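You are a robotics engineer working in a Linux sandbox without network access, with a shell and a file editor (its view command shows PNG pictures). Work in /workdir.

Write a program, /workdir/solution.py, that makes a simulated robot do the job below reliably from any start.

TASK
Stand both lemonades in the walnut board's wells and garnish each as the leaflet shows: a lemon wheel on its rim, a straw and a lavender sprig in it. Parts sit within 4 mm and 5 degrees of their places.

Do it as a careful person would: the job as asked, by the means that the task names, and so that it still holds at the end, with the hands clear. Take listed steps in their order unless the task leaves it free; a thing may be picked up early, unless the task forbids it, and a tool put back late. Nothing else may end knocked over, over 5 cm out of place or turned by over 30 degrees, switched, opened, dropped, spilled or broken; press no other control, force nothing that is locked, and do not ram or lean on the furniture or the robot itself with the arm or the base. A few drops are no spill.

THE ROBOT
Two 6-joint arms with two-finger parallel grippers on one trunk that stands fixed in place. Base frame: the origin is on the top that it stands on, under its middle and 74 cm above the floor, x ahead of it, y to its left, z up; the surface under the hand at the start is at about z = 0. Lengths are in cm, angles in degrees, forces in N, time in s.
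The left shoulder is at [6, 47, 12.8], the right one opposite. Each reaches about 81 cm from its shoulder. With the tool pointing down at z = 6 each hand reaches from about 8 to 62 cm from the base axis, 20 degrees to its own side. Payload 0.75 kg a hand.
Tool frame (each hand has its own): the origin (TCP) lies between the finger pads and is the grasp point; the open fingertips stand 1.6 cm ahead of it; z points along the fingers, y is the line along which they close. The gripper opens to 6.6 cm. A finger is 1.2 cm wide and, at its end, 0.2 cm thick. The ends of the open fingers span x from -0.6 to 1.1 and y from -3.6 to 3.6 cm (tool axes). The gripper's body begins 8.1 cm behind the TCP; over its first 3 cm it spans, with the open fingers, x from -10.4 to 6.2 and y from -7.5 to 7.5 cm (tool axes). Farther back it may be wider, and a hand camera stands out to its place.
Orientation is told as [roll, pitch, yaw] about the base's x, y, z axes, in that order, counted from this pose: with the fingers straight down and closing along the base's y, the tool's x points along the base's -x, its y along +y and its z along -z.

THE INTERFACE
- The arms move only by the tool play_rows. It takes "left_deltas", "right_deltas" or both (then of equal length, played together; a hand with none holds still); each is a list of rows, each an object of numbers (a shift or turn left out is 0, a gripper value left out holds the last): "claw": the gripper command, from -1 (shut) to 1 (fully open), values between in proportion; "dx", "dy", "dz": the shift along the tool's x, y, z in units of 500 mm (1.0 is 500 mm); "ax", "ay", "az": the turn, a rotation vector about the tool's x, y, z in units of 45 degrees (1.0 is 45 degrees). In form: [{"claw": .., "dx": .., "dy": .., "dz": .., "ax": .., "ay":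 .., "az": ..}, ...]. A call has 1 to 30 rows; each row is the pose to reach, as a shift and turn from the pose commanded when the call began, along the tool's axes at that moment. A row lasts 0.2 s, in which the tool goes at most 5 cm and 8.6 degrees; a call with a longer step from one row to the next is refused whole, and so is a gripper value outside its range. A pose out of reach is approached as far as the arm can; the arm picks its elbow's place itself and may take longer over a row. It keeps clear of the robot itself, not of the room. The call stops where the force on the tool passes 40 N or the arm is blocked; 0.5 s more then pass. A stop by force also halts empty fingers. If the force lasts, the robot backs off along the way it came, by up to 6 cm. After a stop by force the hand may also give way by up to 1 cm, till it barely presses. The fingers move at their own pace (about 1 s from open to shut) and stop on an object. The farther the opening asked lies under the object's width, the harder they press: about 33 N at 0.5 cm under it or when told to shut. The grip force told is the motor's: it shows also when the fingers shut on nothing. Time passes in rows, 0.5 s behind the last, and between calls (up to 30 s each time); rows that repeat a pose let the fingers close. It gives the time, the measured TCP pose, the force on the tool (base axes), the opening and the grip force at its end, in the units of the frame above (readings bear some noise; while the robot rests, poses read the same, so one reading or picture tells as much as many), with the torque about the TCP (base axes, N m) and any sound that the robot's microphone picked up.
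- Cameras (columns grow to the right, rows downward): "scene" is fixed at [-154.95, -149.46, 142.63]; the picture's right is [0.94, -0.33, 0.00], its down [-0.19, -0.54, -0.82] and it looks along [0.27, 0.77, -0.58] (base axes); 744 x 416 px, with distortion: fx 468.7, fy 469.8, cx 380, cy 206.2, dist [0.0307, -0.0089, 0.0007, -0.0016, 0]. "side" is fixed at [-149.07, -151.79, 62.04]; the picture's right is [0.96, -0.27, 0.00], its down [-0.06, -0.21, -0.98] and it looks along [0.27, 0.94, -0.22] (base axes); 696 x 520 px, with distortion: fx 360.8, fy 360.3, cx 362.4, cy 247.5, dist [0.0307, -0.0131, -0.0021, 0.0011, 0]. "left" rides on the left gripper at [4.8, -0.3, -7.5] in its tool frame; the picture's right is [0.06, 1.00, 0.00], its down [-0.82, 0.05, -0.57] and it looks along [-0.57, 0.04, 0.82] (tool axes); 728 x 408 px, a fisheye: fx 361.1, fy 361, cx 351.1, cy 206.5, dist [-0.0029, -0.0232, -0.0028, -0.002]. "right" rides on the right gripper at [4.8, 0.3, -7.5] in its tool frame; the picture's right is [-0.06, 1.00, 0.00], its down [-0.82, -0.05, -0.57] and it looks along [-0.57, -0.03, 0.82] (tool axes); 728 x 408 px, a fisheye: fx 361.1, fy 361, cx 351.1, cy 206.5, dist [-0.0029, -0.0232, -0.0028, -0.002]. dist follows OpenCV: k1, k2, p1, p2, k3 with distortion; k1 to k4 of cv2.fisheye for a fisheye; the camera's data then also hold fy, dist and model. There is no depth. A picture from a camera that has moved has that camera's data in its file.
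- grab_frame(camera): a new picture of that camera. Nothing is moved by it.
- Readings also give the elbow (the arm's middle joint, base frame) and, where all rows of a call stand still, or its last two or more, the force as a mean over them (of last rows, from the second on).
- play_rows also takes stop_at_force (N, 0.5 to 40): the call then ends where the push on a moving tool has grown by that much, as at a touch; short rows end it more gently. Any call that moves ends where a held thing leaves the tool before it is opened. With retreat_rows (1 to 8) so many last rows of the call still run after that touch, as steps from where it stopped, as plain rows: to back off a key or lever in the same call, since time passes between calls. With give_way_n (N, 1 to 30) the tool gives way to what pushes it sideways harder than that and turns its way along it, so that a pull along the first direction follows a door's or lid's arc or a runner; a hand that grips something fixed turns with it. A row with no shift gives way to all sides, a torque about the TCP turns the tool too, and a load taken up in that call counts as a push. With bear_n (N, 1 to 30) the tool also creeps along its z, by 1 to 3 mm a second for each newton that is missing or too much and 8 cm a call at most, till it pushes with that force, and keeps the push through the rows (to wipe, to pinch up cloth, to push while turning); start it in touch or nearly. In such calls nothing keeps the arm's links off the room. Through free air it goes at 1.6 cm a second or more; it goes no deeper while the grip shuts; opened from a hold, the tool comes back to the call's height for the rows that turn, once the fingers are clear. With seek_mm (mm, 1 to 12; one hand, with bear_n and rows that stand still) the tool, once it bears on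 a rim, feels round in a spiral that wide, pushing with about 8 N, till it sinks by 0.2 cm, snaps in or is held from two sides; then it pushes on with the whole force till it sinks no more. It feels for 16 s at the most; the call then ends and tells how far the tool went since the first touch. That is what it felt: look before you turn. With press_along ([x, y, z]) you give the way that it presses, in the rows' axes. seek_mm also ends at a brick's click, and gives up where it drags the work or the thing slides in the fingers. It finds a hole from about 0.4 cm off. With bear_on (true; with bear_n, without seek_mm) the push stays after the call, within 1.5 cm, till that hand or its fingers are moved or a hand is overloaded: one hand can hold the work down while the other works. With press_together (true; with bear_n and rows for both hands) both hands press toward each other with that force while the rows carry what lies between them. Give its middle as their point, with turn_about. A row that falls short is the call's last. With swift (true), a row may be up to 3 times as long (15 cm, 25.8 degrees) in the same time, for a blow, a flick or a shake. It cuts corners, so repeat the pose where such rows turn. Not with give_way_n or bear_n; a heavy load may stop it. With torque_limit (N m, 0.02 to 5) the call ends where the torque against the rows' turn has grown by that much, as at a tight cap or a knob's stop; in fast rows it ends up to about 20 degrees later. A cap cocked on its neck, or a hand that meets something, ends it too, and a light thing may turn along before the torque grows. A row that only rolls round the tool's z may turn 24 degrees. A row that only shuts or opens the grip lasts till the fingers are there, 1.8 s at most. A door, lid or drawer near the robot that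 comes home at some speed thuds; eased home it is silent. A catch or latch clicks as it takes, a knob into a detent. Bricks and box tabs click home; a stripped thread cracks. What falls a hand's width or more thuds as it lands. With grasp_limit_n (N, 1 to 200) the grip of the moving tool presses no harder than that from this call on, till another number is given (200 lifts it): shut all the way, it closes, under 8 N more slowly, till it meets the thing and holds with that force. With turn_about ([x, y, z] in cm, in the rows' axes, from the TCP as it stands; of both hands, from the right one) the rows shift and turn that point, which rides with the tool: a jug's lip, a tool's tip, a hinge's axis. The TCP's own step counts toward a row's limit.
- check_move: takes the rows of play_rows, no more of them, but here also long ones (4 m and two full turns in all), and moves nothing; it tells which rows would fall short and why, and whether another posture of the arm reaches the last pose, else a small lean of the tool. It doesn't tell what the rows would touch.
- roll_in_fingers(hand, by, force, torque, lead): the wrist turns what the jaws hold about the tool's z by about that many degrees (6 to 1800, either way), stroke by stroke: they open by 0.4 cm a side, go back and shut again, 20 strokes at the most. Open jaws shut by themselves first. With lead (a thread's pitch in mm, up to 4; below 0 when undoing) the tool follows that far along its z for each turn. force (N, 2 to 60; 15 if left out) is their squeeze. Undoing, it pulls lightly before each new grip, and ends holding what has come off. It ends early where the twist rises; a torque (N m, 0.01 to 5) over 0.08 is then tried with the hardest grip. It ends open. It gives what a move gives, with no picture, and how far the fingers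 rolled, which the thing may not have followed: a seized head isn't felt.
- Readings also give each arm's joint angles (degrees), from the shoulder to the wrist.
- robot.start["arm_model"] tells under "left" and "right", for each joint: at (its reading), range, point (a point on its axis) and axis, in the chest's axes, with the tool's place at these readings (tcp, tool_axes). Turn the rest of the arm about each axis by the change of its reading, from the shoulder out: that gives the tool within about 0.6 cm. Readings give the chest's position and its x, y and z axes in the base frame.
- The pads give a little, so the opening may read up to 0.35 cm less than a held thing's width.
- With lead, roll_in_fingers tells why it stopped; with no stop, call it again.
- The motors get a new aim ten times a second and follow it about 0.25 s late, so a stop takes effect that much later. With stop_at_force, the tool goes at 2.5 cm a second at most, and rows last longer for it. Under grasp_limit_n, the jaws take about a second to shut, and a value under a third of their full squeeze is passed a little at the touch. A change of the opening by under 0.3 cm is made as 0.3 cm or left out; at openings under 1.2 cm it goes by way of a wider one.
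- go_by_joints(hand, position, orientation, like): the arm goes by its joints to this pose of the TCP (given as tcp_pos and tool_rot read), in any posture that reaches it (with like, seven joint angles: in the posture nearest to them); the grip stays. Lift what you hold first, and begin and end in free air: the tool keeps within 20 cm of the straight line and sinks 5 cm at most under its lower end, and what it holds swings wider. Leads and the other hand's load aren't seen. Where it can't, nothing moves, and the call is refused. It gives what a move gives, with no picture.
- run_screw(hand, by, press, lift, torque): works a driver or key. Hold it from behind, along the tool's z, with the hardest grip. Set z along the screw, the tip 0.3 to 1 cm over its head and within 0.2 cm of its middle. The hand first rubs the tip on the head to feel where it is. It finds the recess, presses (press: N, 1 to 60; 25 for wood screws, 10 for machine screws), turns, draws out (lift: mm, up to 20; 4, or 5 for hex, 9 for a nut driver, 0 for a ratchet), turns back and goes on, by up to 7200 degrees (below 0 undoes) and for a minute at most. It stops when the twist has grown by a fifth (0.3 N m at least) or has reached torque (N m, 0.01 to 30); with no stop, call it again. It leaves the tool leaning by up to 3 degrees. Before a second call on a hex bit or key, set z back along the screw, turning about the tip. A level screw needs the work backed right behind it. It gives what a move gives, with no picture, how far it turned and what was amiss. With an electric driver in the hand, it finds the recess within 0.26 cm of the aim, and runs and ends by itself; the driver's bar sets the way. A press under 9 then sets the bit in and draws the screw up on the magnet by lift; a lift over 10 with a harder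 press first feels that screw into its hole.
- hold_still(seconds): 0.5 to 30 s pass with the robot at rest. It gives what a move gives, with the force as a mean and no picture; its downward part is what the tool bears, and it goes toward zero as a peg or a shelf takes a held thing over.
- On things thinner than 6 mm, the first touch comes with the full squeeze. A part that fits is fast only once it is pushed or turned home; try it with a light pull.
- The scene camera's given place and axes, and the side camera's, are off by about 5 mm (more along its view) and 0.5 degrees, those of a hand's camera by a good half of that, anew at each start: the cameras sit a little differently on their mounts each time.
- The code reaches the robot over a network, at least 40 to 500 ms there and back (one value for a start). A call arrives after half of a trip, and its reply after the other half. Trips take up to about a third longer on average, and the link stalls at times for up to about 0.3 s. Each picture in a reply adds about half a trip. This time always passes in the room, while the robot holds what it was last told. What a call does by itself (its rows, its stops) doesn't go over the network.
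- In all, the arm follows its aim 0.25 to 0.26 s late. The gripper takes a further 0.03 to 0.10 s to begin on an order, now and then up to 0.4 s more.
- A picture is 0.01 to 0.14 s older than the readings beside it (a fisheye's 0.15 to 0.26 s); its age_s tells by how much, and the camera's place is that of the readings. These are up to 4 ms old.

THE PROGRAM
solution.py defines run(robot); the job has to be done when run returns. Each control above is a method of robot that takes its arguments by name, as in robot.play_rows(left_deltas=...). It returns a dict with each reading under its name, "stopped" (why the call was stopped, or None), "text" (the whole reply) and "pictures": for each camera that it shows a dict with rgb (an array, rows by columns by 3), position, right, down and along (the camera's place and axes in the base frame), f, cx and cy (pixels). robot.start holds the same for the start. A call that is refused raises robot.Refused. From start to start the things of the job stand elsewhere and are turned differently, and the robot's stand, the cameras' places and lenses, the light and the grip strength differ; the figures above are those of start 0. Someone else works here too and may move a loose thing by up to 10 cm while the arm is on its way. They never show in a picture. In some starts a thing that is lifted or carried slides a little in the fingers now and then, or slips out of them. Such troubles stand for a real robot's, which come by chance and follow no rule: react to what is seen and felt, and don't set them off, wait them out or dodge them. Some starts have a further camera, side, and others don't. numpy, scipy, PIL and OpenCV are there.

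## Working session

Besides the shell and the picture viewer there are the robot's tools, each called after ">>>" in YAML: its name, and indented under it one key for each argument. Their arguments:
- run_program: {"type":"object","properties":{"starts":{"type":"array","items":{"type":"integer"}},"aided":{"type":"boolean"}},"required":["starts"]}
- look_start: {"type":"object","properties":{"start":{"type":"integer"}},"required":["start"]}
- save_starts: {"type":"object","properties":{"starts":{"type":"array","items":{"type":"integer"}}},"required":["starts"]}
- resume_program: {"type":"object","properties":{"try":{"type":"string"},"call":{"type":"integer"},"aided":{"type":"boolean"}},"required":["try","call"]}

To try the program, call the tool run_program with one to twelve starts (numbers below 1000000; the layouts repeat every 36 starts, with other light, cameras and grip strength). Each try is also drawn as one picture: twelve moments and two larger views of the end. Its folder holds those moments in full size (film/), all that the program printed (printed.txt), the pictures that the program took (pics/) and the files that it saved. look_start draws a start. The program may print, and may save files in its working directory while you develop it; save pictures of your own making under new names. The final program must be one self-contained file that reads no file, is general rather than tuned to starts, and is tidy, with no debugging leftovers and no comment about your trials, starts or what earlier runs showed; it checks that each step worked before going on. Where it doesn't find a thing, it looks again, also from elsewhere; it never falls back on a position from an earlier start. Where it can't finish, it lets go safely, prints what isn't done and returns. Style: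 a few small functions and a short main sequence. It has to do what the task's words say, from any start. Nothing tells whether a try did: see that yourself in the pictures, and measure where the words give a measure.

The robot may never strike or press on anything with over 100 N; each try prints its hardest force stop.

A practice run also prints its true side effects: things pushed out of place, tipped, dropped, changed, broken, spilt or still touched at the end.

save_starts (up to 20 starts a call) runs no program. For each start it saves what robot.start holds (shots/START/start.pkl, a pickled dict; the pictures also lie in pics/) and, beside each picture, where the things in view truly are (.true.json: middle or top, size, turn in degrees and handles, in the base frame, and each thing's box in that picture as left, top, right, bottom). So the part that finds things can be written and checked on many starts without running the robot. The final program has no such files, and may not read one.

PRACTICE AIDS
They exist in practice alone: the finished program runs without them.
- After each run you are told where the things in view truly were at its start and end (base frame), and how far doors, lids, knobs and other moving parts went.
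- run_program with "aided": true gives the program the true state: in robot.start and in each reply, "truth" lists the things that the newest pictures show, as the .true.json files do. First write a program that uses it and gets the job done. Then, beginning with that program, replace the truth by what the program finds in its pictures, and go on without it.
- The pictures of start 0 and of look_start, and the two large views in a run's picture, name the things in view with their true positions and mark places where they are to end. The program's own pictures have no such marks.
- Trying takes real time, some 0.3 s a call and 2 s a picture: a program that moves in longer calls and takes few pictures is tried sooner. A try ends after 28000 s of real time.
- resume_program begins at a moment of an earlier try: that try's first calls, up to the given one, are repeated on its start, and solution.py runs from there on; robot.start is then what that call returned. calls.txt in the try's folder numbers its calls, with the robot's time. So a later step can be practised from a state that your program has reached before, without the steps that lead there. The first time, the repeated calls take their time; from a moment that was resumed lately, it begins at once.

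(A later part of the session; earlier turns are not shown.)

```bash
cd /workdir; ls; ls dev old; wc -l src/*.py; cat src/g_steps.py src/z_main.py
```

```text
__pycache__
dev
old
pics
runs
shots
solution.py
src
start0
dev:
ba_fit.py
ba_lens.py
ba_match.py
bench.py
cache.py
data.py
devkit.py
ex_body.py
ex_fric.py
judge.py
lab1.py
lab2.py
lab3.py
lab4.py
lab5.py
lab6.py
lab7.py
lab8.py
lab9.py
lib.py
mk.sh
mkrel.py
rec.py
sheet.py
smoke.py
story.py
strip.py
sub.py
t_alpha.py
t_alpha2.py
t_alpha3.py
t_body.py
t_body2.py
t_body3.py
t_body4.py
t_body5.py
t_cmp.py
t_dirs.py
t_falls.py
t_grasp.py
t_head.py
t_insp.py
t_lean.py
t_play.py
t_rel.py
t_rel2.py
t_side.py
t_side2.py
t_station.py
t_survey.py
tools_layout.py

old:
a_geom.py
b_view.py
c_arm.py
d_plan.py
dev
e_cell.py
src_0300
src_0714
src_1430
src_1900
src_2100
src_2300
  171 src/a_geom.py
  172 src/b_view.py
  339 src/c_things.py
  210 src/d_arm.py
  137 src/e_plan.py
  192 src/f_cell.py
  350 src/g_steps.py
   78 src/z_main.py
 1649 total


# ---------------------------------------------------------------- measuring from near by

WATCHING = spread(0.35, 0.6)  # a view that the things in it correct
FAR = 1.5, 0.8, 0.4, 0.15, 0.08  # reaches for a thing that may be well off its pose


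def look_at(cell, arm, things, count=2, keep_off=()):
    """Pictures of some things, from near by and from directions that differ; the newest first.

    Each has as its companion a picture by the other hand.
    """
    marks = [thing.place(thing.marks()) for thing in things]
    obstacles = cell.obstacles(arm) + list(keep_off)
    poses, eyes, seen = vantages(arm, np.vstack(marks), (16, 36), obstacles, cell.screens(arm))
    shares = [part.mean(1) + 0.03 for part in np.split(seen, np.cumsum([len(points) for points in marks])[:-1], 1)]
    sights = eyes - np.vstack(marks).mean(0)
    worth = np.prod(shares, 0) / np.linalg.norm(sights, axis=1) / (1 + ((angle_between(sights, Z) - 62) / 30) ** 2)
    level = unit(sights * [1, 1, 0])
    apart = np.abs(np.cross(level[:, None], level)[..., 2])
    gain, chosen, views = np.max(worth * apart / (150 + effort(poses[:, None], poses)), 1), [], []
    for _ in range(count):
        chosen.append(travel_to_best(arm, poses, worth * gain / (150 + effort(arm.pose, poses)), obstacles))
        gain = apart[chosen].min(0)
        views.insert(0, arm.look())
        if cell.other(arm).held:
            views[0].companion = cell.other(arm).look()
    return views


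def sight(views, thing, prior):
    """Measure a thing as the newest view has it, which comes first."""
    fit = measure(views, [thing], [FIXED] + [STRAY] * (len(views) - 1) + [prior], FAR)
    if quality(fit) < 0.17 or quality(fit, views=0) < 0.12:
        raise Missing(f"the {thing.NAME} is not where it was")
    return fit.things[0]


def compare(cell, well, views, guesses):
    """Measure a thing, from the best of some guesses, together with the board and what else is in place at a well."""
    keys = [key for key in cell.sound(*KINDS) if key[1] == well]
    others, watching, prior = [cell.board] + [cell.placed[key] for key in keys], [WATCHING] * len(views), guesses[0].LOOSE
    spreads = [FIXED] + [spread((0.2, 0.2, 0.05), 1.0 * (kind is Wheel)) for kind, _ in keys]
    if len(guesses) > 1:
        near = measure(views, others, watching + spreads).views
        fits = [measure(near, [guess], [FIXED] * len(views) + [prior], (1.2, 0.6, 0.3, 0.15)) for guess in guesses]
        guesses = max(fits, key=quality).things
    fits = [measure(views, guesses + others, watching + [prior] + spreads, reaches) for reaches in (FAR, FAR[2:])]
    fit = max(fits, key=lambda fit: fit.hits.sum())
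    if quality(fit, 1) < 0.1 and quality(fit, min(len(others), 2)) < 0.15:
        raise Missing("the board is not where it was")
    if quality(fit) < 0.14:
        raise Trouble(f"the {guesses[0].NAME} is not clearly seen at its place")
    cell.placed.update((key, thing) for key, thing in zip(keys, fit.things[2:]) if key[0] is not Wheel)
    return fit.things[0]


def drift(held, height, before, after):
    """How far a stick has moved at some height, across the fingers and along itself, between two pictures by that hand."""
    cells = grid((-1.5, -2), (1.5, 2), 0.01)
    points = held.place(height * Z) + cells[..., :1] * Y + cells[..., 1:] * held.R[:, 2]
    old, new = (view.at(held.HUE, view.pixels(view.tool[0] + points @ view.tool[1].T)) for view in (before, after))
    match = cv2.matchTemplate(np.float32(new), np.float32(old[40:-40, 80:-80]), cv2.TM_CCOEFF_NORMED)
    return (np.array(np.unravel_index(np.argmax(match), match.shape)) - (40, 80)) / 100


def slide(held, before, after):
    """How far a held stick has slid along itself."""
    top, low = (drift(held, height, before, after) for height in (held.LENGTH - 1, held.GRIP - 3.5))
    if max(abs(top[0]), abs(low[0])) > 0.08:
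        raise Trouble(f"the {held.NAME} has turned in the fingers")
    return top[1]


def plumb(cell, views, stick):
    """Measure a stick in the other hand finely. The straws that stand already show what is upright."""
    own, count, straws = views[0].companion, len(views), cell.sound(Straw)
    held = stick.seen_from(*own.tool)
    for view in views:
        then = held.slid(-slide(held, view.companion, own)).carried(*view.companion.tool)
        view.lag = np.r_[then.p - stick.p, turned_by(then.R @ stick.R.T)]
    spreads = [spread(0.2, 1)] + [spread((0.2, 0.2, 0.1), 0)] * len(straws)
    fit = measure(views, [stick.bare(), *straws.values(), cell.board], [WATCHING] * count + spreads + [FIXED], (0.6, 0.4, 0.25, 0.12))
    fit = measure(fit.views, fit.things[:-1], [spread(0.1, 0.3)] * count + spreads, (0.3, 0.15, 0.08, 0.05))
    if np.sqrt(np.diag(fit.covariance)[6 * count + 3:][:2]).max() > 0.35:
        raise Trouble(f"the {stick.NAME} is not clearly seen beside its glass")
    cell.placed.update(zip(straws, fit.things[1:]))
    return type(stick)(fit.things[0].p, fit.things[0].R)


def in_place(cell, thing, well):
    """Whether a measured thing is in its place. A wheel that was found so before gets the benefit of the doubt."""
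    seat, middle = cell.seat(type(thing), well), thing.marks().mean(0)
    angle, doubt = angle_between(thing.R[:, 2], Z), 1
    if isinstance(thing, Wheel):
        angle = np.hypot(angle, wrap(bearing(thing.R[:, 0]) - bearing(seat.R[:, 0]), 0, 180))
        doubt = 1.5 if (Straw, well) in cell.placed else 1
    return max(angle / 4.8, np.linalg.norm((thing.place(middle) - seat.place(middle)) @ seat.R / thing.LEEWAY)) < doubt


def inspect(cell, well):
    """Measure the parts at a well that have no verdict, and give them one; a bad one only after a second look."""
    kinds = [kind for kind in KINDS if (kind, well) in cell.placed and (kind, well) not in cell.verdicts]
    glass, views = cell.placed[Glass, well], []
    arm = max(cell.arms.values(), key=lambda arm: (not arm.held, np.linalg.norm(arm.tool[0] - glass.p)))
    toppled = [np.array([[*glass.p[:2], 4, 14, 18], [*glass.p[:2], 6.5, 18, 25]])] if (Straw, well) in cell.placed else []
    for _ in range(2):
        things = [cell.board if Glass in kinds else glass] + [cell.placed[kind, well] for kind in kinds]
        views = look_at(cell, arm, things, 3, toppled) + (views or [cell.other(arm).look()])
        for kind, thing in zip(kinds, things[1:]):
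            thing = cell.placed[kind, well] = compare(cell, well, views, [thing] + thing.slumped(glass))
            cell.verdicts[kind, well] = in_place(cell, thing, well)
            if cell.verdicts[kind, well] and kind is not Wheel:
                seat, middle = cell.seat(kind, well), thing.marks().mean(0)
                cell.placed[kind, well] = kind(seat.p + (thing.place(middle) - seat.place(middle)) * [1, 1, 0], seat.R)
        kinds = [kind for kind in kinds if not cell.verdicts[kind, well]]
        if not kinds:
            return


# ---------------------------------------------------------------- taking and setting things

PINCH = np.array([0.35, 0, 1.05])  # where the fingers hold a thing, in tool axes


def hand_pose(arm, held, p, R):
    """The tool's pose at which a held thing has its grip point at p and the axes R."""
    axes = R @ held.R.T
    return pose_of(arm.hand, p - axes @ held.p, axes)


def stances(arm, held, thing, spins, way, obstacles, whim, costs=0):
    """From which sides the open hand can have hold of a thing, also at some shifts from there. A whim varies the choice.

    Gives a few that differ, the best first: how badly each goes, and the thing turned to suit.
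    How near the hand may come to the first obstacle, the robot's own body, is left to the robot.
    """
    R = thing.R @ about(Z, spins)
    poses = hand_pose(arm, held, thing.p, R)
    sweep = np.array([backed(poses, back) for back in (0, 2, 5, 9)] +
                     [shifted(poses, by * [1, 1, share]) for by in way for share in (0.3, 0.6, 1)])
    clear, room = clearance(arm, sweep, obstacles, thing.WIDE).min(0), joint_room(arm, sweep).min(0)
    cost = costs + np.sum(np.maximum(3 - clear, 0) ** 2, -1) + 0.02 * np.maximum(15 - room, 0) ** 2
    cost += 1e-4 * np.sum(arm.joints(poses)[:, 3::2] ** 2, -1) + min(whim, 2) * RANDOM.random(len(cost))
    score = (clear[:, 1:].min(-1) > 0) * (room > 1) / (1 + cost)
    best = [int(i) for _, _, i in peaks(score, np.c_[heading(spins)[:, :2], range(len(R))], 3, 0.5)]
    return [(cost[i], type(thing)(thing.p, R[i])) for i in best]


def settings(cell, arm, held, well, obstacles, whim=0):
    """The stances for setting a held thing at a well."""
    return stances(arm, held, cell.seat(type(held), well), held.SIDES, cell.offset(well, held.STAGES), obstacles, whim, held.COSTS)


def grasps_for(cell, arm, thing, well, lift, obstacles):
    """Grasps for both taking a thing and setting it, the best first.

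    Each has the thing turned to suit, and the thing in tool axes before (met) and after (held) the pads have righted it.
    """
    kind, grasps = type(thing), []
    for pitch in kind.PITCHES:
        held = kind(PINCH, axes_of(np.array([0, 0, 0, 0, pitch, 0.0])).T)
        for (second, _), tilt in product(settings(cell, arm, held, well, obstacles)[:1], kind.TILTS):
            met = kind(PINCH, held.R @ about(X, tilt))
            for first, turned in stances(arm, met, thing, kind.SPINS, [lift * thing.R[:, 2]], obstacles, cell.setbacks[kind, well]):
                cost = first + second + 0.05 * abs(pitch - kind.PITCHES[0]) + 0.15 * abs(tilt)
                grasps.append(SimpleNamespace(cost=cost, turned=turned, met=met, held=held))
    return sorted(grasps, key=lambda grasp: grasp.cost)


def close_in(arm, met, thing, views, prior):
    """Bring the open fingers round a thing, measuring it anew on the way, and grip it."""
    for back in (4.5, 2, 0):
        views = [arm.look()] + views
        thing = sight(views, thing, prior)
        goal = backed(hand_pose(arm, met, thing.p, thing.R), back)
        arm.settle(goal, 0.25 if back else 0.1, tries=4)
        if np.linalg.norm(arm.tool[0] - goal[:3]) > 0.6:
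            raise Trouble(f"something keeps the fingers from the {thing.NAME}")
    arm.grip(thing.GAP, thing.GAP, force=thing.FORCE)
    if arm.squeeze < 1.2 or arm.gap > thing.GAP + 0.8:
        raise Missing(f"the fingers have missed the {thing.NAME}")
    return thing


def take(cell, arm, known, well, lift, prior):
    """Look at a thing, grip it so that it can be set at a well, and lift it."""
    arm.grip(OPEN)
    views = look_at(cell, arm, [known])
    thing = sight(views, known, prior)
    arm.grip(thing.WIDE)
    grasps, spare = grasps_for(cell, arm, thing, well, lift, cell.obstacles(arm, known)), SIDE[arm.hand] * Y
    poses = [hand_pose(arm, grasp.met, thing.p, grasp.turned.R) for grasp in grasps]
    ways = [[backed(pose, 9), *shifted(np.array([backed(pose, 9), pose, shifted(pose, lift * thing.R[:, 2])]), spare)]
            for pose in poses]
    grasp, start = grasps[travel(arm, ways, cell.obstacles(arm))], arm.pose
    try:
        thing = close_in(arm, grasp.met, grasp.turned, views, prior)
    except Trouble:
        arm.grip(thing.WIDE)
        arm.move(start, step=1)
        raise
    cell.forget(known)
    arm.held, arm.origin = grasp.held, (shifted(arm.pose, lift * thing.R[:, 2]), arm.pose)
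    arm.move(arm.origin[0], step=0.6)


def pick(cell, kind, well):
    """Take a thing for a well: the one that is there already, with either hand, else the handiest one in stock."""
    if (kind, well) in cell.placed:
        options = [(arm, cell.placed[kind, well]) for arm in cell.arms.values() if not arm.held]
        lift, prior = kind.STAGES[:, 2].max(), kind.LOOSE
        cell.setbacks[kind, well] += 1
        cell.verdicts.pop((kind, well), None)
        cell.disturb(well)
    else:
        options = [(cell.arms[kind.HAND], thing) for thing in cell.stock if type(thing) is kind]
        lift, prior = kind.LIFT, kind.SPREAD
    if not options:
        raise Missing(f"no {kind.NAME} is to be seen")
    for arm, _ in options:
        cell.park(cell.other(arm))
    grasps = [grasps_for(cell, arm, thing, well, lift, cell.obstacles(arm, thing)) for arm, thing in options]
    costs = [each[0].cost if each else np.inf for each in grasps]
    take(cell, *options[np.argmin(costs)], well, lift, prior)


def let_go(cell, arm):
    """Open the fingers little by little, and draw them back."""
    thing, arm.held = arm.held.carried(*arm.tool), None
    cell.note(thing)
    arm.grip(*(arm.gap + 0.42 * np.arange(1, 4)), thing.WIDE)
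    arm.move(backed(arm.pose, 8), step=0.8)
    arm.grip(OPEN)


def put_back(cell, arm):
    """Return a held thing to where it was taken from."""
    travel(arm, arm.origin[:1], cell.obstacles(arm))
    arm.settle(arm.origin[0])
    arm.move(arm.origin[1], step=0.4)
    let_go(cell, arm)


def watch(cell, arm, well, goal):
    """Measure how a glass or wheel sits in the fingers, against its place, with pictures by both hands."""
    thing = arm.held.carried(*arm.tool)
    way = np.vstack([np.linspace(arm.pose, goal, 4), [backed(goal, 8)]])
    base = cell.board if isinstance(thing, Glass) else cell.placed[Glass, well]
    views = look_at(cell, cell.other(arm), [thing, base], 2, [as_obstacle(*arm.balls(way, OPEN))])
    guesses = [arm.held.slid(-down).carried(*arm.tool) for down in thing.SLIDES]
    thing = compare(cell, well, views + [views[0].companion], guesses)
    arm.held = thing.seen_from(*arm.tool)
    return thing


def fit_in(cell, arm, well, pose_at):
    """Lower a glass into its well, or a wheel onto its rim, stage by stage."""
    kind = type(arm.held)
    for stage in kind.STAGES[:-1]:
        arm.settle(pose_at(stage))
        watch(cell, arm, well, pose_at(0 * Z))
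        arm.settle(pose_at(stage), 0.07)
    arm.settle(pose_at(kind.STAGES[-1]), 0.1, tries=3, step=0.5)
    arm.move(pose_at(kind.DROP * Z), step=0.15)
    if not in_place(cell, watch(cell, arm, well, pose_at(0 * Z)), well):
        raise Trouble(f"the {kind.NAME} did not go into its place")


def risk_of(cell, arm, well):
    """Above 1, the held stick may not stay in its place if it is let go now."""
    stick, seat, ends = arm.held.carried(*arm.tool), cell.seat(type(arm.held), well), np.outer([0, Straw.LENGTH], Z)
    return stick.risk(*(stick.place(ends) - seat.place(ends) - stick.DROP * Z) @ seat.R)


def track(arm, before):
    """Allow for a slide of the held stick since a picture by that hand. Gives the picture to go by from now on."""
    after = arm.look()
    slid = slide(arm.held, before, after)
    if abs(slid) < 0.05:
        return before
    arm.held = arm.held.slid(slid)
    return after


def stays(arm, across):
    """Ease the fingers off a sprig. If its head follows one of them, its foot is off the other way: grip it again."""
    held, jaws, arm.held = arm.held, arm.tool[1][:, 1], None
    arm.grip(1.35)
    before = arm.look()
    arm.grip(1.75, 1.75)
    after = arm.look()
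    moved = drift(held, held.GRIP - 2.2, before, after)[0] + (after.tool[0] - before.tool[0]) @ jaws
    if abs(moved) > 0.08:
        arm.grip(held.GAP, held.GAP, force=held.FORCE)
        slid = moved / (across @ jaws)
        head, foot = slid * across - moved * jaws, -0.2 * np.sign(slid) * across
        held = held.carried(*arm.tool).moved(np.r_[head, np.degrees(np.cross(Z, head - foot) / held.GRIP)]).seen_from(*arm.tool)
    arm.held = held
    return abs(moved) <= 0.08


def stand_in(cell, arm, well, pose_at):
    """Measure a stick beside its glass, where all of it shows. Then hold it just above the glass's bottom."""
    kind, (_, beside, high, over, low) = type(arm.held), arm.held.STAGES
    arm.settle(pose_at(beside), 0.2)
    neighbours = [thing for (_, at), thing in cell.sound(Glass, Straw).items() if at == well]
    views = look_at(cell, cell.other(arm), [arm.held.carried(*arm.tool).bare(), *neighbours], 6)
    before = views[0].companion
    stick = compare(cell, well, views + [before], [arm.held.carried(*arm.tool)])
    arm.held = plumb(cell, views, stick).seen_from(*arm.tool)
    cell.park(cell.other(arm))
    arm.move(pose_at(high), step=1.2)
    arm.settle(pose_at(over), 0.15, tries=3)
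    arm.settle(pose_at(low), 0.15, tries=2, step=0.6)
    for tries in range(40):
        goal = pose_at(kind.DROP * Z)
        arm.move(run_up(arm, pose_at(low), goal, cell.obstacles(arm)), goal, step=0.7)
        if risk_of(cell, arm, well) < 1 + tries / 40:
            before = track(arm, before)
            if risk_of(cell, arm, well) < 1.4 + tries / 40:
                if kind is Straw or stays(arm, cell.seat(kind, well).R[:, 0]):
                    return
                before = track(arm, before)
    raise Trouble(f"the arm does not come to rest with the {kind.NAME} at its place")


def place(cell, arm, well):
    """Bring the held thing to its place and let go of it there; if that goes amiss, lift it clear again."""
    def pose_at(stage, turned=None):
        seat, R = cell.seat(kind, well), (turned or chosen).R
        return hand_pose(arm, arm.held, seat.p + cell.offset(well, stage), swing(R[:, 2], seat.R[:, 2]) @ R)

    kind = type(arm.held)
    cell.park(cell.other(arm))
    obstacles = cell.obstacles(arm)
    sides = settings(cell, arm, arm.held, well, obstacles, cell.setbacks[kind, well])
    _, chosen = sides[travel(arm, [[pose_at(stage, turned) for stage in kind.STAGES] for _, turned in sides], obstacles)]
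    clear = pose_at(kind.STAGES[:, 2].max() * Z)[2]
    try:
        (stand_in if issubclass(kind, Stick) else fit_in)(cell, arm, well, pose_at)
    except Slipped:
        raise
    except Trouble:
        cell.disturb(well)
        aside = shifted(arm.pose, cell.offset(well, kind.STAGES[-1]))
        arm.move(aside, np.r_[aside[:2], max(clear, aside[2]), aside[3:]], step=0.6)
        raise
    let_go(cell, arm)


# ---------------------------------------------------------------- the job

# In the leaflet's order; each arm serves the well that is farther from it first.
PARTS = [(Glass, RIGHT_WELL), (Glass, LEFT_WELL), (Wheel, LEFT_WELL), (Wheel, RIGHT_WELL),
         (Straw, LEFT_WELL), (Straw, RIGHT_WELL), (Sprig, RIGHT_WELL), (Sprig, LEFT_WELL)]
PATIENCE = 9  # setbacks after which a part is left as it is


def advance(cell, kind, well):
    """Take the next step toward having one part in its place. Only a sprig may wait in a hand meanwhile."""
    holder = next((arm for arm in cell.arms.values() if type(arm.held) is kind), None)
    loaded = [arm for arm in cell.arms.values() if arm.held]
    if (kind, well) in cell.placed and (kind, well) not in cell.verdicts:
        inspect(cell, well)
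    elif holder and (kind, well) not in cell.placed:
        place(cell, holder, well)
    elif holder or any(type(arm.held) is not Sprig for arm in loaded):
        put_back(cell, holder or next(arm for arm in loaded if type(arm.held) is not Sprig))
    elif kind is Straw and (Sprig, well) in cell.placed and not loaded:
        pick(cell, Sprig, well)
    else:
        pick(cell, kind, well)


def recover(cell, kind, trouble):
    """Find out how things stand after a step has failed."""
    if isinstance(trouble, Slipped):
        arm, thing = trouble.arm, trouble.thing
        arm.grip(OPEN)
        arm.move(backed(arm.pose, 6), step=0.8)
        if not cell.note(thing):
            search(cell, type(thing))
    elif isinstance(trouble, Missing):
        search(cell, kind)


def open_parts(cell):
    """The parts that are not known to be in place and can still be worked on."""
    return [(kind, well) for kind, well in PARTS if not cell.verdicts.get((kind, well))
            and cell.setbacks[kind, well] < PATIENCE and (kind is Glass or cell.verdicts.get((Glass, well)))]


def attempt(step, *arguments):
    """Take a step; gives what went wrong, if anything did."""
    try:
        step(*arguments)
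    except Trouble as trouble:
        print(trouble)
        return trouble


def assemble(cell):
    while open_parts(cell):
        kind, well = open_parts(cell)[0]
        trouble = attempt(advance, cell, kind, well)
        if trouble:
            cell.setbacks[kind, well] += 1
            attempt(recover, cell, kind, trouble)


def run(robot):
    cell = Cell(robot)
    for arm in cell.arms.values():
        attempt(arm.move, shifted(arm.pose, 6 * arm.homeward + (30.5 - arm.pose[2]) * Z))
    if any(attempt(get_ready, cell) is None for _ in range(3)):
        assemble(cell)
        for well in (LEFT_WELL, RIGHT_WELL):
            cell.disturb(well, (Wheel, Straw, Sprig))
        assemble(cell)
    for arm in cell.arms.values():
        if arm.held:
            attempt(put_back, cell, arm)
        attempt(cell.park, arm)
    for kind, well in PARTS:
        if not cell.verdicts.get((kind, well)):
            print(f"Not done: the {('left', 'right')[well]} {kind.NAME} is not seen in its place.")
```

```bash
cd /workdir; cat src/d_arm.py; cat dev/mk.sh; cat dev/devkit.py
```

```text
# ---------------------------------------------------------------- arms

# The hand as balls [x, y, z, radius] in tool axes; the fingers' y is counted from the pad.
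FINGER_BALLS = np.array([[0.3, 0.1, 1.1, 0.55], [0.3, 0.4, 0.1, 0.75], [0.2, 0.9, -1.2, 1.0], [0.8, 1.4, -2.7, 1.2],
                         [-0.9, 1.4, -2.7, 1.2], [1.0, 1.6, -4.6, 1.4], [-1.5, 1.6, -4.6, 1.4], [0.6, 2.0, -6.8, 1.8],
                         [-1.5, 2.0, -6.8, 1.8]])
BODY_BALLS = np.array([[-0.4, y, -10.6, 3.0] for y in (-5.2, -1.8, 1.8, 5.2)] + [
    [5.0, 0, -8.3, 1.6], [-8.0, 0, -10.6, 3.0], [-4.5, 0, -11.5, 2.6], [0, 0, -14.5, 4.0], [0, 0, -20, 3.6]])
# Prior spreads of an arm's calibration: six joint offsets, a shift, and a turn of the camera.
CALIBRATION_SPREAD = np.array([1.5, 1.2, 1.2, 3.5, 1.8, 3.5, 0.35, 0.35, 0.25, 0.2, 0.2, 0.2])


class Arm:
    """One arm: where it truly is, what its camera sees, and how to move it against its joints' friction."""

    def __init__(self, robot, hand):
        self.robot, self.hand = robot, hand
        self.calibration, self.slack = np.zeros(12), np.zeros(6)
        self.held = None  # in tool axes
        self.origin = None  # the poses after and before lifting it
        self.read(robot.start)
        p, R = forward(hand, self.q)[:2]
        self.picture = robot.start["pictures"][hand]
        axes = Rotation.from_matrix(np.array([self.picture[name] for name in ("right", "down", "along")], float).T)
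        self.given_mount = self.mount = R.T @ (self.picture["position"] - p), R.T @ axes.as_matrix()

    def call(self, control, **arguments):
        try:
            return getattr(self.robot, control)(**arguments)
        except self.robot.Refused as refusal:
            raise Trouble(f"the {self.hand} arm refuses: {refusal}") from refusal

    def read(self, reply):
        R = Rotation.from_euler("xyz", reply[self.hand + "_tool_rot"], degrees=True).as_matrix() @ DOWN
        self.q = inverse(self.hand, np.array(reply[self.hand + "_tcp_pos"], float), R)
        self.gap, self.squeeze, self.reply = reply[self.hand + "_finger_gap"], reply[self.hand + "_gripper_force"], reply

    def true_tool(self, q, calibration=None):
        calibration = self.calibration if calibration is None else calibration
        p, R = forward(self.hand, q + calibration[:6])[:2]
        return p + calibration[6:9], R

    def true_mount(self, calibration=None):
        D = turn((self.calibration if calibration is None else calibration)[9:])
        return 1.6 * Z + D @ (self.mount[0] - 1.6 * Z), D @ self.mount[1]

    @property
    def tool(self):
        return self.true_tool(self.q)

    @property
    def pose(self):
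        return pose_of(self.hand, *self.tool)

    @property
    def homeward(self):
        return unit((shoulder(self.hand) - self.tool[0]) * [1, 1, 0])

    @property
    def upright_pitch(self):
        """The pitch at which the held thing is upright."""
        return np.degrees(np.arctan2(-self.held.R[0, 2], -self.held.R[2, 2]))

    def joints(self, poses):
        """The readings at which the tool truly has these poses."""
        return inverse(self.hand, poses[..., :3] - self.calibration[6:9], axes_of(poses)) - self.calibration[:6]

    def view_of(self, picture, q, gap):
        view = View(picture, self.true_tool(q), self.true_mount(), gap)
        view.q = q
        return view

    def look(self):
        self.read(self.call("hold_still", seconds=0.5))
        self.check_hold()
        return self.view_of(self.call("grab_frame", camera=self.hand)["pictures"][self.hand], self.q, self.gap)

    def check_hold(self):
        if self.held and (self.squeeze < 0.8 or "left the tool" in (self.reply["stopped"] or "")):
            thing, self.held = self.held.carried(*self.tool), None
            raise Slipped(self, thing)

    def balls(self, poses, opened=0):
        """Centres and radii of balls that fill the arm, the hand and its load (or the hand opened so wide) at some poses."""
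        load, sizes = self.held.balls() if self.held and not opened else (np.zeros((0, 3)), [])
        local = np.vstack([finger_points(FINGER_BALLS[:, :3], opened or self.gap), BODY_BALLS[:, :3], load])
        hand = poses[..., None, :3] + local @ np.swapaxes(axes_of(poses), -1, -2)
        elbow, wrist = forward(self.hand, self.joints(poses))[2:]
        links = [shoulder(self.hand) + t * (elbow - shoulder(self.hand)) for t in (0.8, 1)]
        links += [elbow + t * (wrist - elbow) for t in (0.2, 0.4, 0.6, 0.8)]
        radii = np.r_[np.tile(FINGER_BALLS[:, 3], 2), BODY_BALLS[:, 3], sizes, [3.2] * 6]
        return np.concatenate([hand, np.stack(links, -2)], -2), radii

    def rows(self, poses):
        """The rows through some poses. Each joint is led by its sag and its friction's dead band, and eased at the end."""
        slack, last, aims = self.slack, self.q, [self.q + FRICTION * self.slack]
        for q in self.joints(poses):
            slack, last = np.clip(slack + (q - last) / 0.05, -1, 1), q
            aims.append(q + FRICTION * slack)
        aims = np.array(aims + [aims[-1], last])
        elbow, wrist = forward(self.hand, aims)[2:]
        aims[:, 1] -= 0.02 * np.linalg.norm((wrist - shoulder(self.hand))[:, :2], axis=1)
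        aims[:, 2] -= 0.017 * np.linalg.norm((wrist - elbow)[:, :2], axis=1)
        p, R = forward(self.hand, aims)[:2]
        rows = np.c_[(p[1:] - p[0]) @ R[0] / 50, turned_by(R[0].T @ R[1:]) / 45]
        return {self.hand + "_deltas": [dict(zip(("dx", "dy", "dz", "ax", "ay", "az"), row)) for row in rows.tolist()]}

    def can_follow(self, corners):
        """Whether the robot keeps clear of itself on a way."""
        poses = polyline([self.pose, *corners], 1, 2)
        poses = poses[np.unique(np.linspace(1, len(poses) - 1, 28).astype(int))]
        return "meet the robot" not in self.call("check_move", **self.rows(poses))["text"]

    def play(self, poses):
        self.read(self.call("play_rows", **self.rows(poses)))
        self.slack = np.clip(0.4 * (self.joints(poses[-1]) - self.q) / FRICTION, -1, 1)
        self.check_hold()
        if self.reply["stopped"]:
            raise Trouble(f"the {self.hand} arm was stopped: {self.reply['stopped']}")
        if np.linalg.norm(self.tool[0] - poses[-1, :3]) > (0.5 if "out of reach" in self.reply["text"] else 1.8):
            raise Trouble(f"the {self.hand} arm falls short of its aim")

    def move(self, *corners, step=2.5):
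        """Go straight from corner to corner."""
        poses = polyline([self.pose, *corners], step, 2 * step)[1:]
        for part in np.array_split(poses, int(np.ceil(len(poses) / 27))):
            self.play(part)

    def settle(self, goal, within=0.1, tries=6, step=1.0):
        """Move to a pose and correct till the readings agree with it."""
        for _ in range(tries):
            self.move(goal, step=step)
            p, R = self.tool
            miss = turned_by(R @ axes_of(goal).T)
            if np.all(np.abs(p - goal[:3]) < within) and np.hypot(*miss[:2]) < 0.5 and abs(miss[2]) < 0.8:
                return

    def grip(self, *gaps, force=None):
        """Bring the fingers to one opening after another."""
        limit = {"grasp_limit_n": force} if force else {}
        rows = [{"claw": float(np.clip(2 * gap / OPEN - 1, -1, 1))} for gap in gaps for _ in range(4)]
        self.read(self.call("play_rows", **{self.hand + "_deltas": rows}, **limit))


def polyline(corners, step, turn_step):
    """Poses along straight lines between corners, evenly spaced."""
    poses = [corners[0]]
    for a, b in zip(corners, corners[1:]):
        n = max(np.linalg.norm((b - a)[:3]) / step, turning(a, b) / turn_step, 1)
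        poses += list(np.linspace(a, b, int(np.ceil(n)) + 1)[1:])
    return np.array(poses)


def turning(a, b):
    """An upper bound on the angle through which the tool turns from pose a to pose b."""
    yaw, pitch, tilt = np.moveaxis(np.abs(b - a)[..., 3:], -1, 0)
    lean = np.sin(np.radians(np.maximum(np.abs(a[..., 4]), np.abs(b[..., 4]))))
    return np.sqrt(yaw ** 2 + pitch ** 2 + tilt ** 2 + 2 * yaw * tilt * lean)


def fit_mount(arm, views):
    """Find where the camera sits on the hand, from the open fingers' edges in the mean of some pictures."""
    picture = dict(views[0].picture, rgb=np.mean([view.picture["rgb"] for view in views], 0))
    view = View(picture, (np.zeros(3), np.eye(3)), arm.given_mount, OPEN)
    view.free[:] = 1
    fit = measure([view], [Fingers(np.zeros(3), np.eye(3))], [spread(0.25, 0.3), FIXED], (0.6, 0.3, 0.15, 0.07, 0.04))
    if fit.hits.sum() > 0.6 * fit.shown.sum():
        arm.mount = fit.views[0].p, fit.views[0].R


def sight_board(view, guesses):
    """Measure a view's camera against the board; None if the board is near none of the guesses.

    Gives the guess, and a function that tells how badly a camera pose and a board go with the picture.
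    """
    fits = [measure([view], [guess], [spread(2, 3), FIXED], (2, 1.2, 0.6, 0.3, 0.2)) for guess in guesses]
    fit = max(fits, key=lambda fit: fit.hits.sum() ** 2 / (fit.shown.sum() + 1), default=None)
    if not fit or fit.hits.sum() < max(70, 0.6 * fit.shown.sum()):
        return None
    seen, guess = fit.views[0], fit.things[0]
    eye, axes, lever = seen.p, seen.R, seen.tool[0] - seen.p
    whiten = np.linalg.inv(np.linalg.cholesky(fit.covariance[:6, :6] + np.diag(spread(0.1, 0.2) ** 2)))

    def misfit(p, R, board):
        D = guess.R @ board.R.T @ R @ axes.T
        return whiten @ np.r_[guess.place(board.local(p)) - eye + D @ lever - lever, turned_by(D)]

    return guess, misfit


def calibrate(arms, sightings, board):
    """Fit both arms' calibrations and the board's pose to all sightings (arm, readings, misfit) of the board."""
    def board_at(x):
        return board.moved(np.r_[x[:2], 0, 0, 0, x[2]])

    def misfits(x):
        rows = [x[3:] / np.tile(CALIBRATION_SPREAD, len(arms))]
        for arm, q, misfit in sightings:
            calibration = x[3:].reshape(-1, 12)[arms.index(arm)]
            (p, R), (eye, axes) = arm.true_tool(q, calibration), arm.true_mount(calibration)
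            row = misfit(p + R @ eye, R @ axes, board_at(x))
            rows.append(row / (1 + row @ row / 40) ** 0.25)
        return np.concatenate(rows)

    x = least_squares(misfits, np.concatenate([np.zeros(3)] + [arm.calibration for arm in arms]), max_nfev=12).x
    for arm, calibration in zip(arms, x[3:].reshape(-1, 12)):
        arm.calibration = calibration
    return board_at(x)
#!/bin/bash
# usage: mk.sh [final | lab.py try call]  -> solution.py, with the dev kit unless final
cd /workdir
if [ "$1" = final ]; then cat src/[a-z]_*.py > solution.py; else cat src/[a-z]_*.py ${1:+dev/$1} dev/devkit.py > solution.py; fi
if [ -n "$2" ]; then echo "SNAP = $(grep "^($3," runs/$2/snaps.txt | tail -1)" >> solution.py; fi
python3 -m py_compile solution.py


# ======== development only
import pickle, time, traceback, io, builtins
np.set_printoptions(precision=2, suppress=True, linewidth=200)
OUT, REC, PICS, CTX, LIMIT = [], [], [], {'t': 0}, 2300
KEY = {'walnut': 'Board', 'slim': 'Glass', 'slit': 'Wheel', 'copper': 'Straw', 'cut': 'Sprig', 'white': 'vase', 'bamboo': 'holder', 'steel': 'dish'}
MID = dict(Board=.85, Glass=7.5, Wheel=0, Straw=10, Sprig=11.5)
def say(*a):
    s = io.StringIO(); builtins.print(*a, file=s); OUT.append('%4d %5.0f p%-3d ' % (CTX.get('n', 0), CTX.get('t', 0), len(PICS)) + s.getvalue().rstrip())
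    open('out.txt', 'a').write(OUT[-1] + '\n')
def print(*a):
    say('**', *a)
class Spy:
    def __init__(s, robot): s.robot, s.start, s.Refused = robot, robot.start, robot.Refused
    def __getattr__(s, name):
        def call(**kw):
            r = getattr(s.robot, name)(**kw); CTX['n'] = CTX.get('n', 0) + 1
            if 'time_s' in r: CTX['t'] = r['time_s']
            if CTX['t'] > LIMIT: raise RuntimeError('time cap')
            if name == 'grab_frame':
                pic = r['pictures'][kw['camera']]; pic['k'], pic['hand'] = len(PICS), kw['camera']
                PICS.append(dict({k: v for k, v in pic.items() if k != 'rgb'}, truth=r.get('truth'), call=CTX['n']))
                for t in r.get('truth') or []:
                    if 'board' in t['name']: CTX['board'] = t
            odd = {k: v for k, v in r.items() if v and ('reach' in k or 'sound' in k or 'short' in k or k == 'stopped' or 'heard' in k or 'micro' in k)}
            if odd and (name != 'check_move' or 'meet the' in r['text']): say('!!', name, str(list(odd.values()))[-130:] if name != 'check_move' else '')
            return r
        return call
def gauge():
    b, t = CTX['cell'].board, CTX.get('board')
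    if b is None or t is None: return None
    a = wrap(bearing(b.R[:, 0]) - t['yaw'], 0, 180); R = about(Z, a)
    return a, R, np.r_[b.p[:2], 0] - R @ np.r_[t['centre'][:2], 0]
def vs_truth(thing, views, g=None):
    name = type(thing).__name__; m = thing.place(MID[name] * Z); g = g or gauge()
    tilt = angle_between(thing.R[:, 2], Z)
    T = [t for v in sorted(views, key=lambda v: -v.picture.get('k', -1))[:3] for t in (PICS[v.picture['k']]['truth'] or []) if KEY.get(t['name'].split()[0]) == name]
    s = f'{name} at {m} tilt {tilt:.2f}' + (' yaw %.1f' % wrap(bearing(thing.R[:, 0]), 90, 180) if name == 'Wheel' else '')
    if not T or not g: return s
    t = min(T, key=lambda t: np.linalg.norm(g[1] @ t['centre'] + g[2] - m).round(0))
    return s + f" | err {m - g[1] @ t['centre'] - g[2]} true tilt {t['tilt']}" + (' yawerr %.1f' % wrap(bearing(thing.R[:, 0]) - t['yaw'] - g[0], 0, 180) if name == 'Wheel' else '')
def _vd(v): return dict(k=v.picture.get('k'), tool=v.tool, p=v.p, R=v.R, gap=v.gap)
def _td(t): return type(t).__name__, t.p, t.R
_measure = measure
def measure(views, things, spreads, *a):
    fit = _measure(views, things, spreads, *a); CTX['fit'] = fit
    if CTX.get('tag'):
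        CTX['last'] = dict(tag=CTX['tag'], call=CTX.get('n'), views=[_vd(v) for v in views], things=[_td(t) for t in things], spreads=spreads, reaches=a, gauge=gauge(), out=[_td(t) for t in fit.things])
    return fit
def _spied(name, f, before=None, after=None):
    def g(*a, **k):
        old = CTX.get('tag'); CTX['tag'] = name
        if before: before(*a, **k)
        r = None
        try:
            r = f(*a, **k); return r
        finally:
            if after: after(r, *a, **k)
            CTX['tag'] = old
    return g
def _report(name):
    def after(r, *a, **k):
        fit = CTX['fit']; REC.append(CTX['last']); n = len(fit.views)
        sd = np.sqrt(np.diag(fit.covariance))[6 * n:6 * n + 6]
        say(f'  {name} #{len(REC) - 1}', vs_truth(fit.things[0], fit.views), '| q', ' '.join('/'.join('%d:%d' % x for x in zip(h, s)) for h, s in zip(fit.hits.T, fit.shown.T)), 'sd %.2f %.2f' % (sd[:3].max(), sd[3:5].max()))
    return after
def _state(a): return f"{a.hand} {a.pose} F {a.reply[a.hand + '_ft_force']} gap {a.gap}"
def _stock(r, cell, *a, **k):
    for t in cell.stock:
        say('  stock', vs_truth(t, [SimpleNamespace(picture=p) for p in PICS if any(KEY.get(x['name'].split()[0]) == type(t).__name__ for x in p['truth'] or [])][-3:]))
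    CTX['ready'] = dict(call=CTX.get('n'), board=_td(cell.board), stock=[_td(t) for t in cell.stock], cal={h: (a.calibration, a.mount, a.given_mount) for h, a in cell.arms.items()})
sight = _spied('sight', sight, after=_report('sight'))
compare = _spied('compare', compare, after=_report('compare'))
get_ready = _spied('ready', get_ready, after=_stock)
advance = _spied("advance", advance, before=lambda cell, kind, well: (snap(cell), say("ADVANCE", kind.__name__, well, {k.__name__[:3] + str(w): int(v) for (k, w), v in cell.verdicts.items() if not v})))
for _n in ('pick', 'place', 'put_back', 'inspect', 'search', 'find_board', 'survey', 'recover'):
    globals()[_n] = _spied(_n, globals()[_n], before=lambda *a, _n=_n, **k: say(' ' + _n.upper()))
def _plumb(r, cell, views, stick):
    fit = CTX['fit']; REC.append(dict(CTX['last'], raw=[_vd(v) for v in views], own=[_vd(v.companion) for v in views], stick=_td(stick), board=_td(cell.board), lags=[v.lag for v in views])); sd = np.sqrt(np.diag(fit.covariance))[6 * len(fit.views) + 2:][:3]
    say(f'  plumb #{len(REC) - 1}', vs_truth(r, views) if r else '', 'coarse', np.degrees(stick.R[:2, 2]), 'fine', np.degrees(fit.things[0].R[:2, 2]), 'sd', sd, 'q', '/'.join('%d:%d' % x for x in zip(fit.hits[:, 0], fit.shown[:, 0])), fit.hits[:, 1:].T.tolist())
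plumb = _spied('plumb', plumb, after=_plumb)
slide = _spied('slide', slide, after=lambda r, held, a, b: (r is None or abs(r) > .02) and say('  slide', r, 'pics', a.picture['k'], b.picture['k']))
in_place = _spied('in_place', in_place, after=lambda r, cell, t, w: say('  in_place', type(t).__name__, w, 'YES' if r else 'NO', (t.place(t.marks().mean(0)) - cell.seat(type(t), w).place(t.marks().mean(0))) @ cell.board.R))
def _truth_of(t, k):
    T = [x for x in PICS[k]['truth'] or [] if KEY.get(x['name'].split()[0]) == type(t).__name__]; g = gauge()
    if not T or not g: return ''
    m = t.place(MID[type(t).__name__] * Z); x = min(T, key=lambda x: np.linalg.norm(g[1] @ x['centre'] + g[2] - m))
    return f"believed-true {m - g[1] @ x['centre'] - g[2]} true z {x['centre'][2]} tilt {x['tilt']}"
def _release(cell, arm):
    t = arm.held.carried(*arm.tool); REC.append(dict(tag='release', views=[], thing=_td(t), k=len(PICS) - 1, q=arm.q, tool=arm.tool, hand=arm.hand, call=CTX['n'], placed={(k.__name__, w): _td(x) for (k, w), x in cell.placed.items()}, gap=arm.gap, N=arm.reply[arm.hand + '_gripper_force'], bias=CTX.get('bias')))
    say('  RELEASE', type(t).__name__, arm.hand, 'lean', np.degrees(t.R[:2, 2]), _truth_of(t, -1))
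risk_of = _spied('risk', risk_of, after=lambda r, *a: CTX.setdefault('risks', []).append(round(float(r), 1)))
stand_in = _spied('stand_in', stand_in, before=lambda *a: CTX.update(risks=[]), after=lambda *a: say('  risks', CTX['risks']))
def _drift(r, held, h, a, b):
    if abs(h - held.GRIP + 2.2) < .01:
        y = unit(a.tool[1][:, 1] * [1, 1, 0]); t = held.carried(*b.tool); REC.append(dict(tag='drift', views=[_vd(a), _vd(b)], held=_td(held), call=CTX['n'], gauge=gauge(), placed={(k.__name__, w): _td(x) for (k, w), x in CTX['cell'].placed.items()}))
        say('  BALANCE', r, 'moved %.2f' % (r[0] + (b.tool[0] - a.tool[0]) @ y), 'gaps', a.gap, b.gap, 'pics', a.picture['k'], b.picture['k'], _truth_of(t, -2), '|', _truth_of(t, -1))
drift = _spied('drift', drift, after=_drift)
let_go = _spied('let_go', let_go, before=_release)
_grip = Arm.grip
def _spy_grip(s, *gaps, **k):
    _grip(s, *gaps, **k)
    if k or len(gaps) > 2: say('  grip', 0 if k else gaps[-1], _state(s), 'N', s.reply[s.hand + '_gripper_force'])
Arm.grip = _spy_grip
_settle = Arm.settle
def _spy_settle(s, goal, *a, **k):
    n = CTX['n']; r = _settle(s, goal, *a, **k); p, R = s.tool
    say('   settle', CTX['n'] - n, p - goal[:3], turned_by(R @ axes_of(goal).T), 'F', s.reply[s.hand + '_ft_force']); return r
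Arm.settle = _spy_settle
_Cell_init = Cell.__init__
def _spy_init(s, robot): _Cell_init(s, robot); CTX['cell'] = s
Cell.__init__ = _spy_init
_run = run
if "lab" in globals(): _run = lambda robot: lab(restore(robot))
def run(robot):
    t0 = time.time(); c0 = time.process_time()
    try:
        _run(Spy(robot)); say('JOB END')
        if 'extra' in globals(): extra(CTX['cell'])
    except Exception: say(traceback.format_exc()); builtins.print('CRASH', OUT[-1][-400:])
    say('real %.0f s cpu %.0f' % (time.time() - t0, time.process_time() - c0))
    pickle.dump(dict(rec=REC, pics=PICS, ready=CTX.get('ready')), open('rec.pkl', 'wb'))
def _snap(cell):
    L = lambda t: (type(t).__name__, t.p.tolist(), t.R.tolist())
    return dict(board=L(cell.board), stock=[L(t) for t in cell.stock], stands=[s.tolist() for s in cell.stands], placed={(k.__name__, w): L(t) for (k, w), t in cell.placed.items()},
                arms={h: (a.calibration.tolist(), [m.tolist() for m in a.mount], [m.tolist() for m in a.given_mount], a.slack.tolist(), a.held and L(a.held), a.origin and [o.tolist() for o in a.origin]) for h, a in cell.arms.items()},
                verdicts={(k.__name__, w): bool(v) for (k, w), v in cell.verdicts.items()}, setbacks={(k.__name__, w): v for (k, w), v in cell.setbacks.items()}, tboard=CTX.get('board'))
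def snap(cell): open('snaps.txt', 'a').write(repr((CTX.get('n', 0), _snap(cell))) + '\n')
def restore(robot):
    T = lambda d: globals()[d[0]](np.array(d[1]), np.array(d[2]))
    CTX['n'], s = SNAP if 'SNAP' in globals() else SNAPS[min(SNAPS, key=lambda t: abs(t - robot.start['time_s']))]
    robot.start = dict(robot.start, pictures={h: robot.grab_frame(camera=h)['pictures'][h] for h in SIDE})
    cell = Cell(robot); cell.board = T(s['board']); cell.stock = [T(t) for t in s['stock']]; cell.stands = [np.array(x) for x in s['stands']]
    cell.placed = {(globals()[k], w): T(t) for (k, w), t in s['placed'].items()}; CTX['board'] = s['tboard']
    cell.verdicts = {(globals()[k], w): v for (k, w), v in s['verdicts'].items()}; cell.setbacks.update({(globals()[k], w): v for (k, w), v in s['setbacks'].items()})
    for h, a in cell.arms.items():
        c, m, g, sl, held, o = s['arms'][h]; a.origin = o and tuple(map(np.array, o)); a.calibration, a.mount, a.given_mount, a.slack, a.held = np.array(c), tuple(map(np.array, m)), tuple(map(np.array, g)), np.array(sl), held and T(held)
    CTX['ready'] = dict(call=CTX['n'], board=_td(cell.board), stock=[], cal={h: (a.calibration, a.mount, a.given_mount) for h, a in cell.arms.items()})
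    return cell
def true_one(name, near):
    g = gauge(); T = [t for t in PICS[-1]['truth'] if KEY.get(t['name'].split()[0]) == name]
    t = min(T, key=lambda t: np.linalg.norm(g[1] @ t['centre'] + g[2] - near)); return dict(t, at=g[1] @ t['centre'] + g[2])
def scan(arm, pivot, probes=13):
    """The held stick's true direction in tool axes, from where the true tilt's rounding flips."""
    thing = arm.held.carried(*arm.tool); name = type(thing).__name__; foot = thing.place(pivot * Z); R0 = swing(thing.R[:, 2], Z) @ thing.R
    G = grid((-1.5, -1.5), (1.5, 1.5), .02).reshape(-1, 2); post = np.exp(-dot(G, G) / 2); D = turn(np.c_[-G[:, 1], G[:, 0], 0 * G[:, 0]]) @ Z
    Rt = R0 @ arm.held.R.T; D = D @ Rt
    for _ in range(probes):
        mean = post @ G / post.sum(); C = (G - mean).T * post @ (G - mean) / post.sum(); u = np.linalg.eigh(C)[1][:, 1] * RANDOM.choice([-1, 1])
        lean = -mean + .5 * u; R = turn(np.r_[-lean[1], lean[0], 0]) @ R0
        arm.settle(hand_pose(arm, arm.held, foot + (thing.GRIP - pivot) * R[:, 2], R), .2, .12, 3, .3); arm.look()
        t = true_one(name, thing.place(11 * Z))['tilt']; tilt = angle_between(D @ arm.tool[1].T, Z)
        post = post * (.002 + 1 / (1 + np.exp(np.clip((np.abs(tilt - t) - .5) / .015, -50, 50))))
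    mean = post @ G / post.sum(); say('SCAN: true lean when taken for upright', mean, 'sd', np.sqrt(post @ (G - mean) ** 2 / post.sum()))
    d = unit(post @ D); REC.append(dict(tag='scan', d=d, k=len(PICS), views=[])); return d
```

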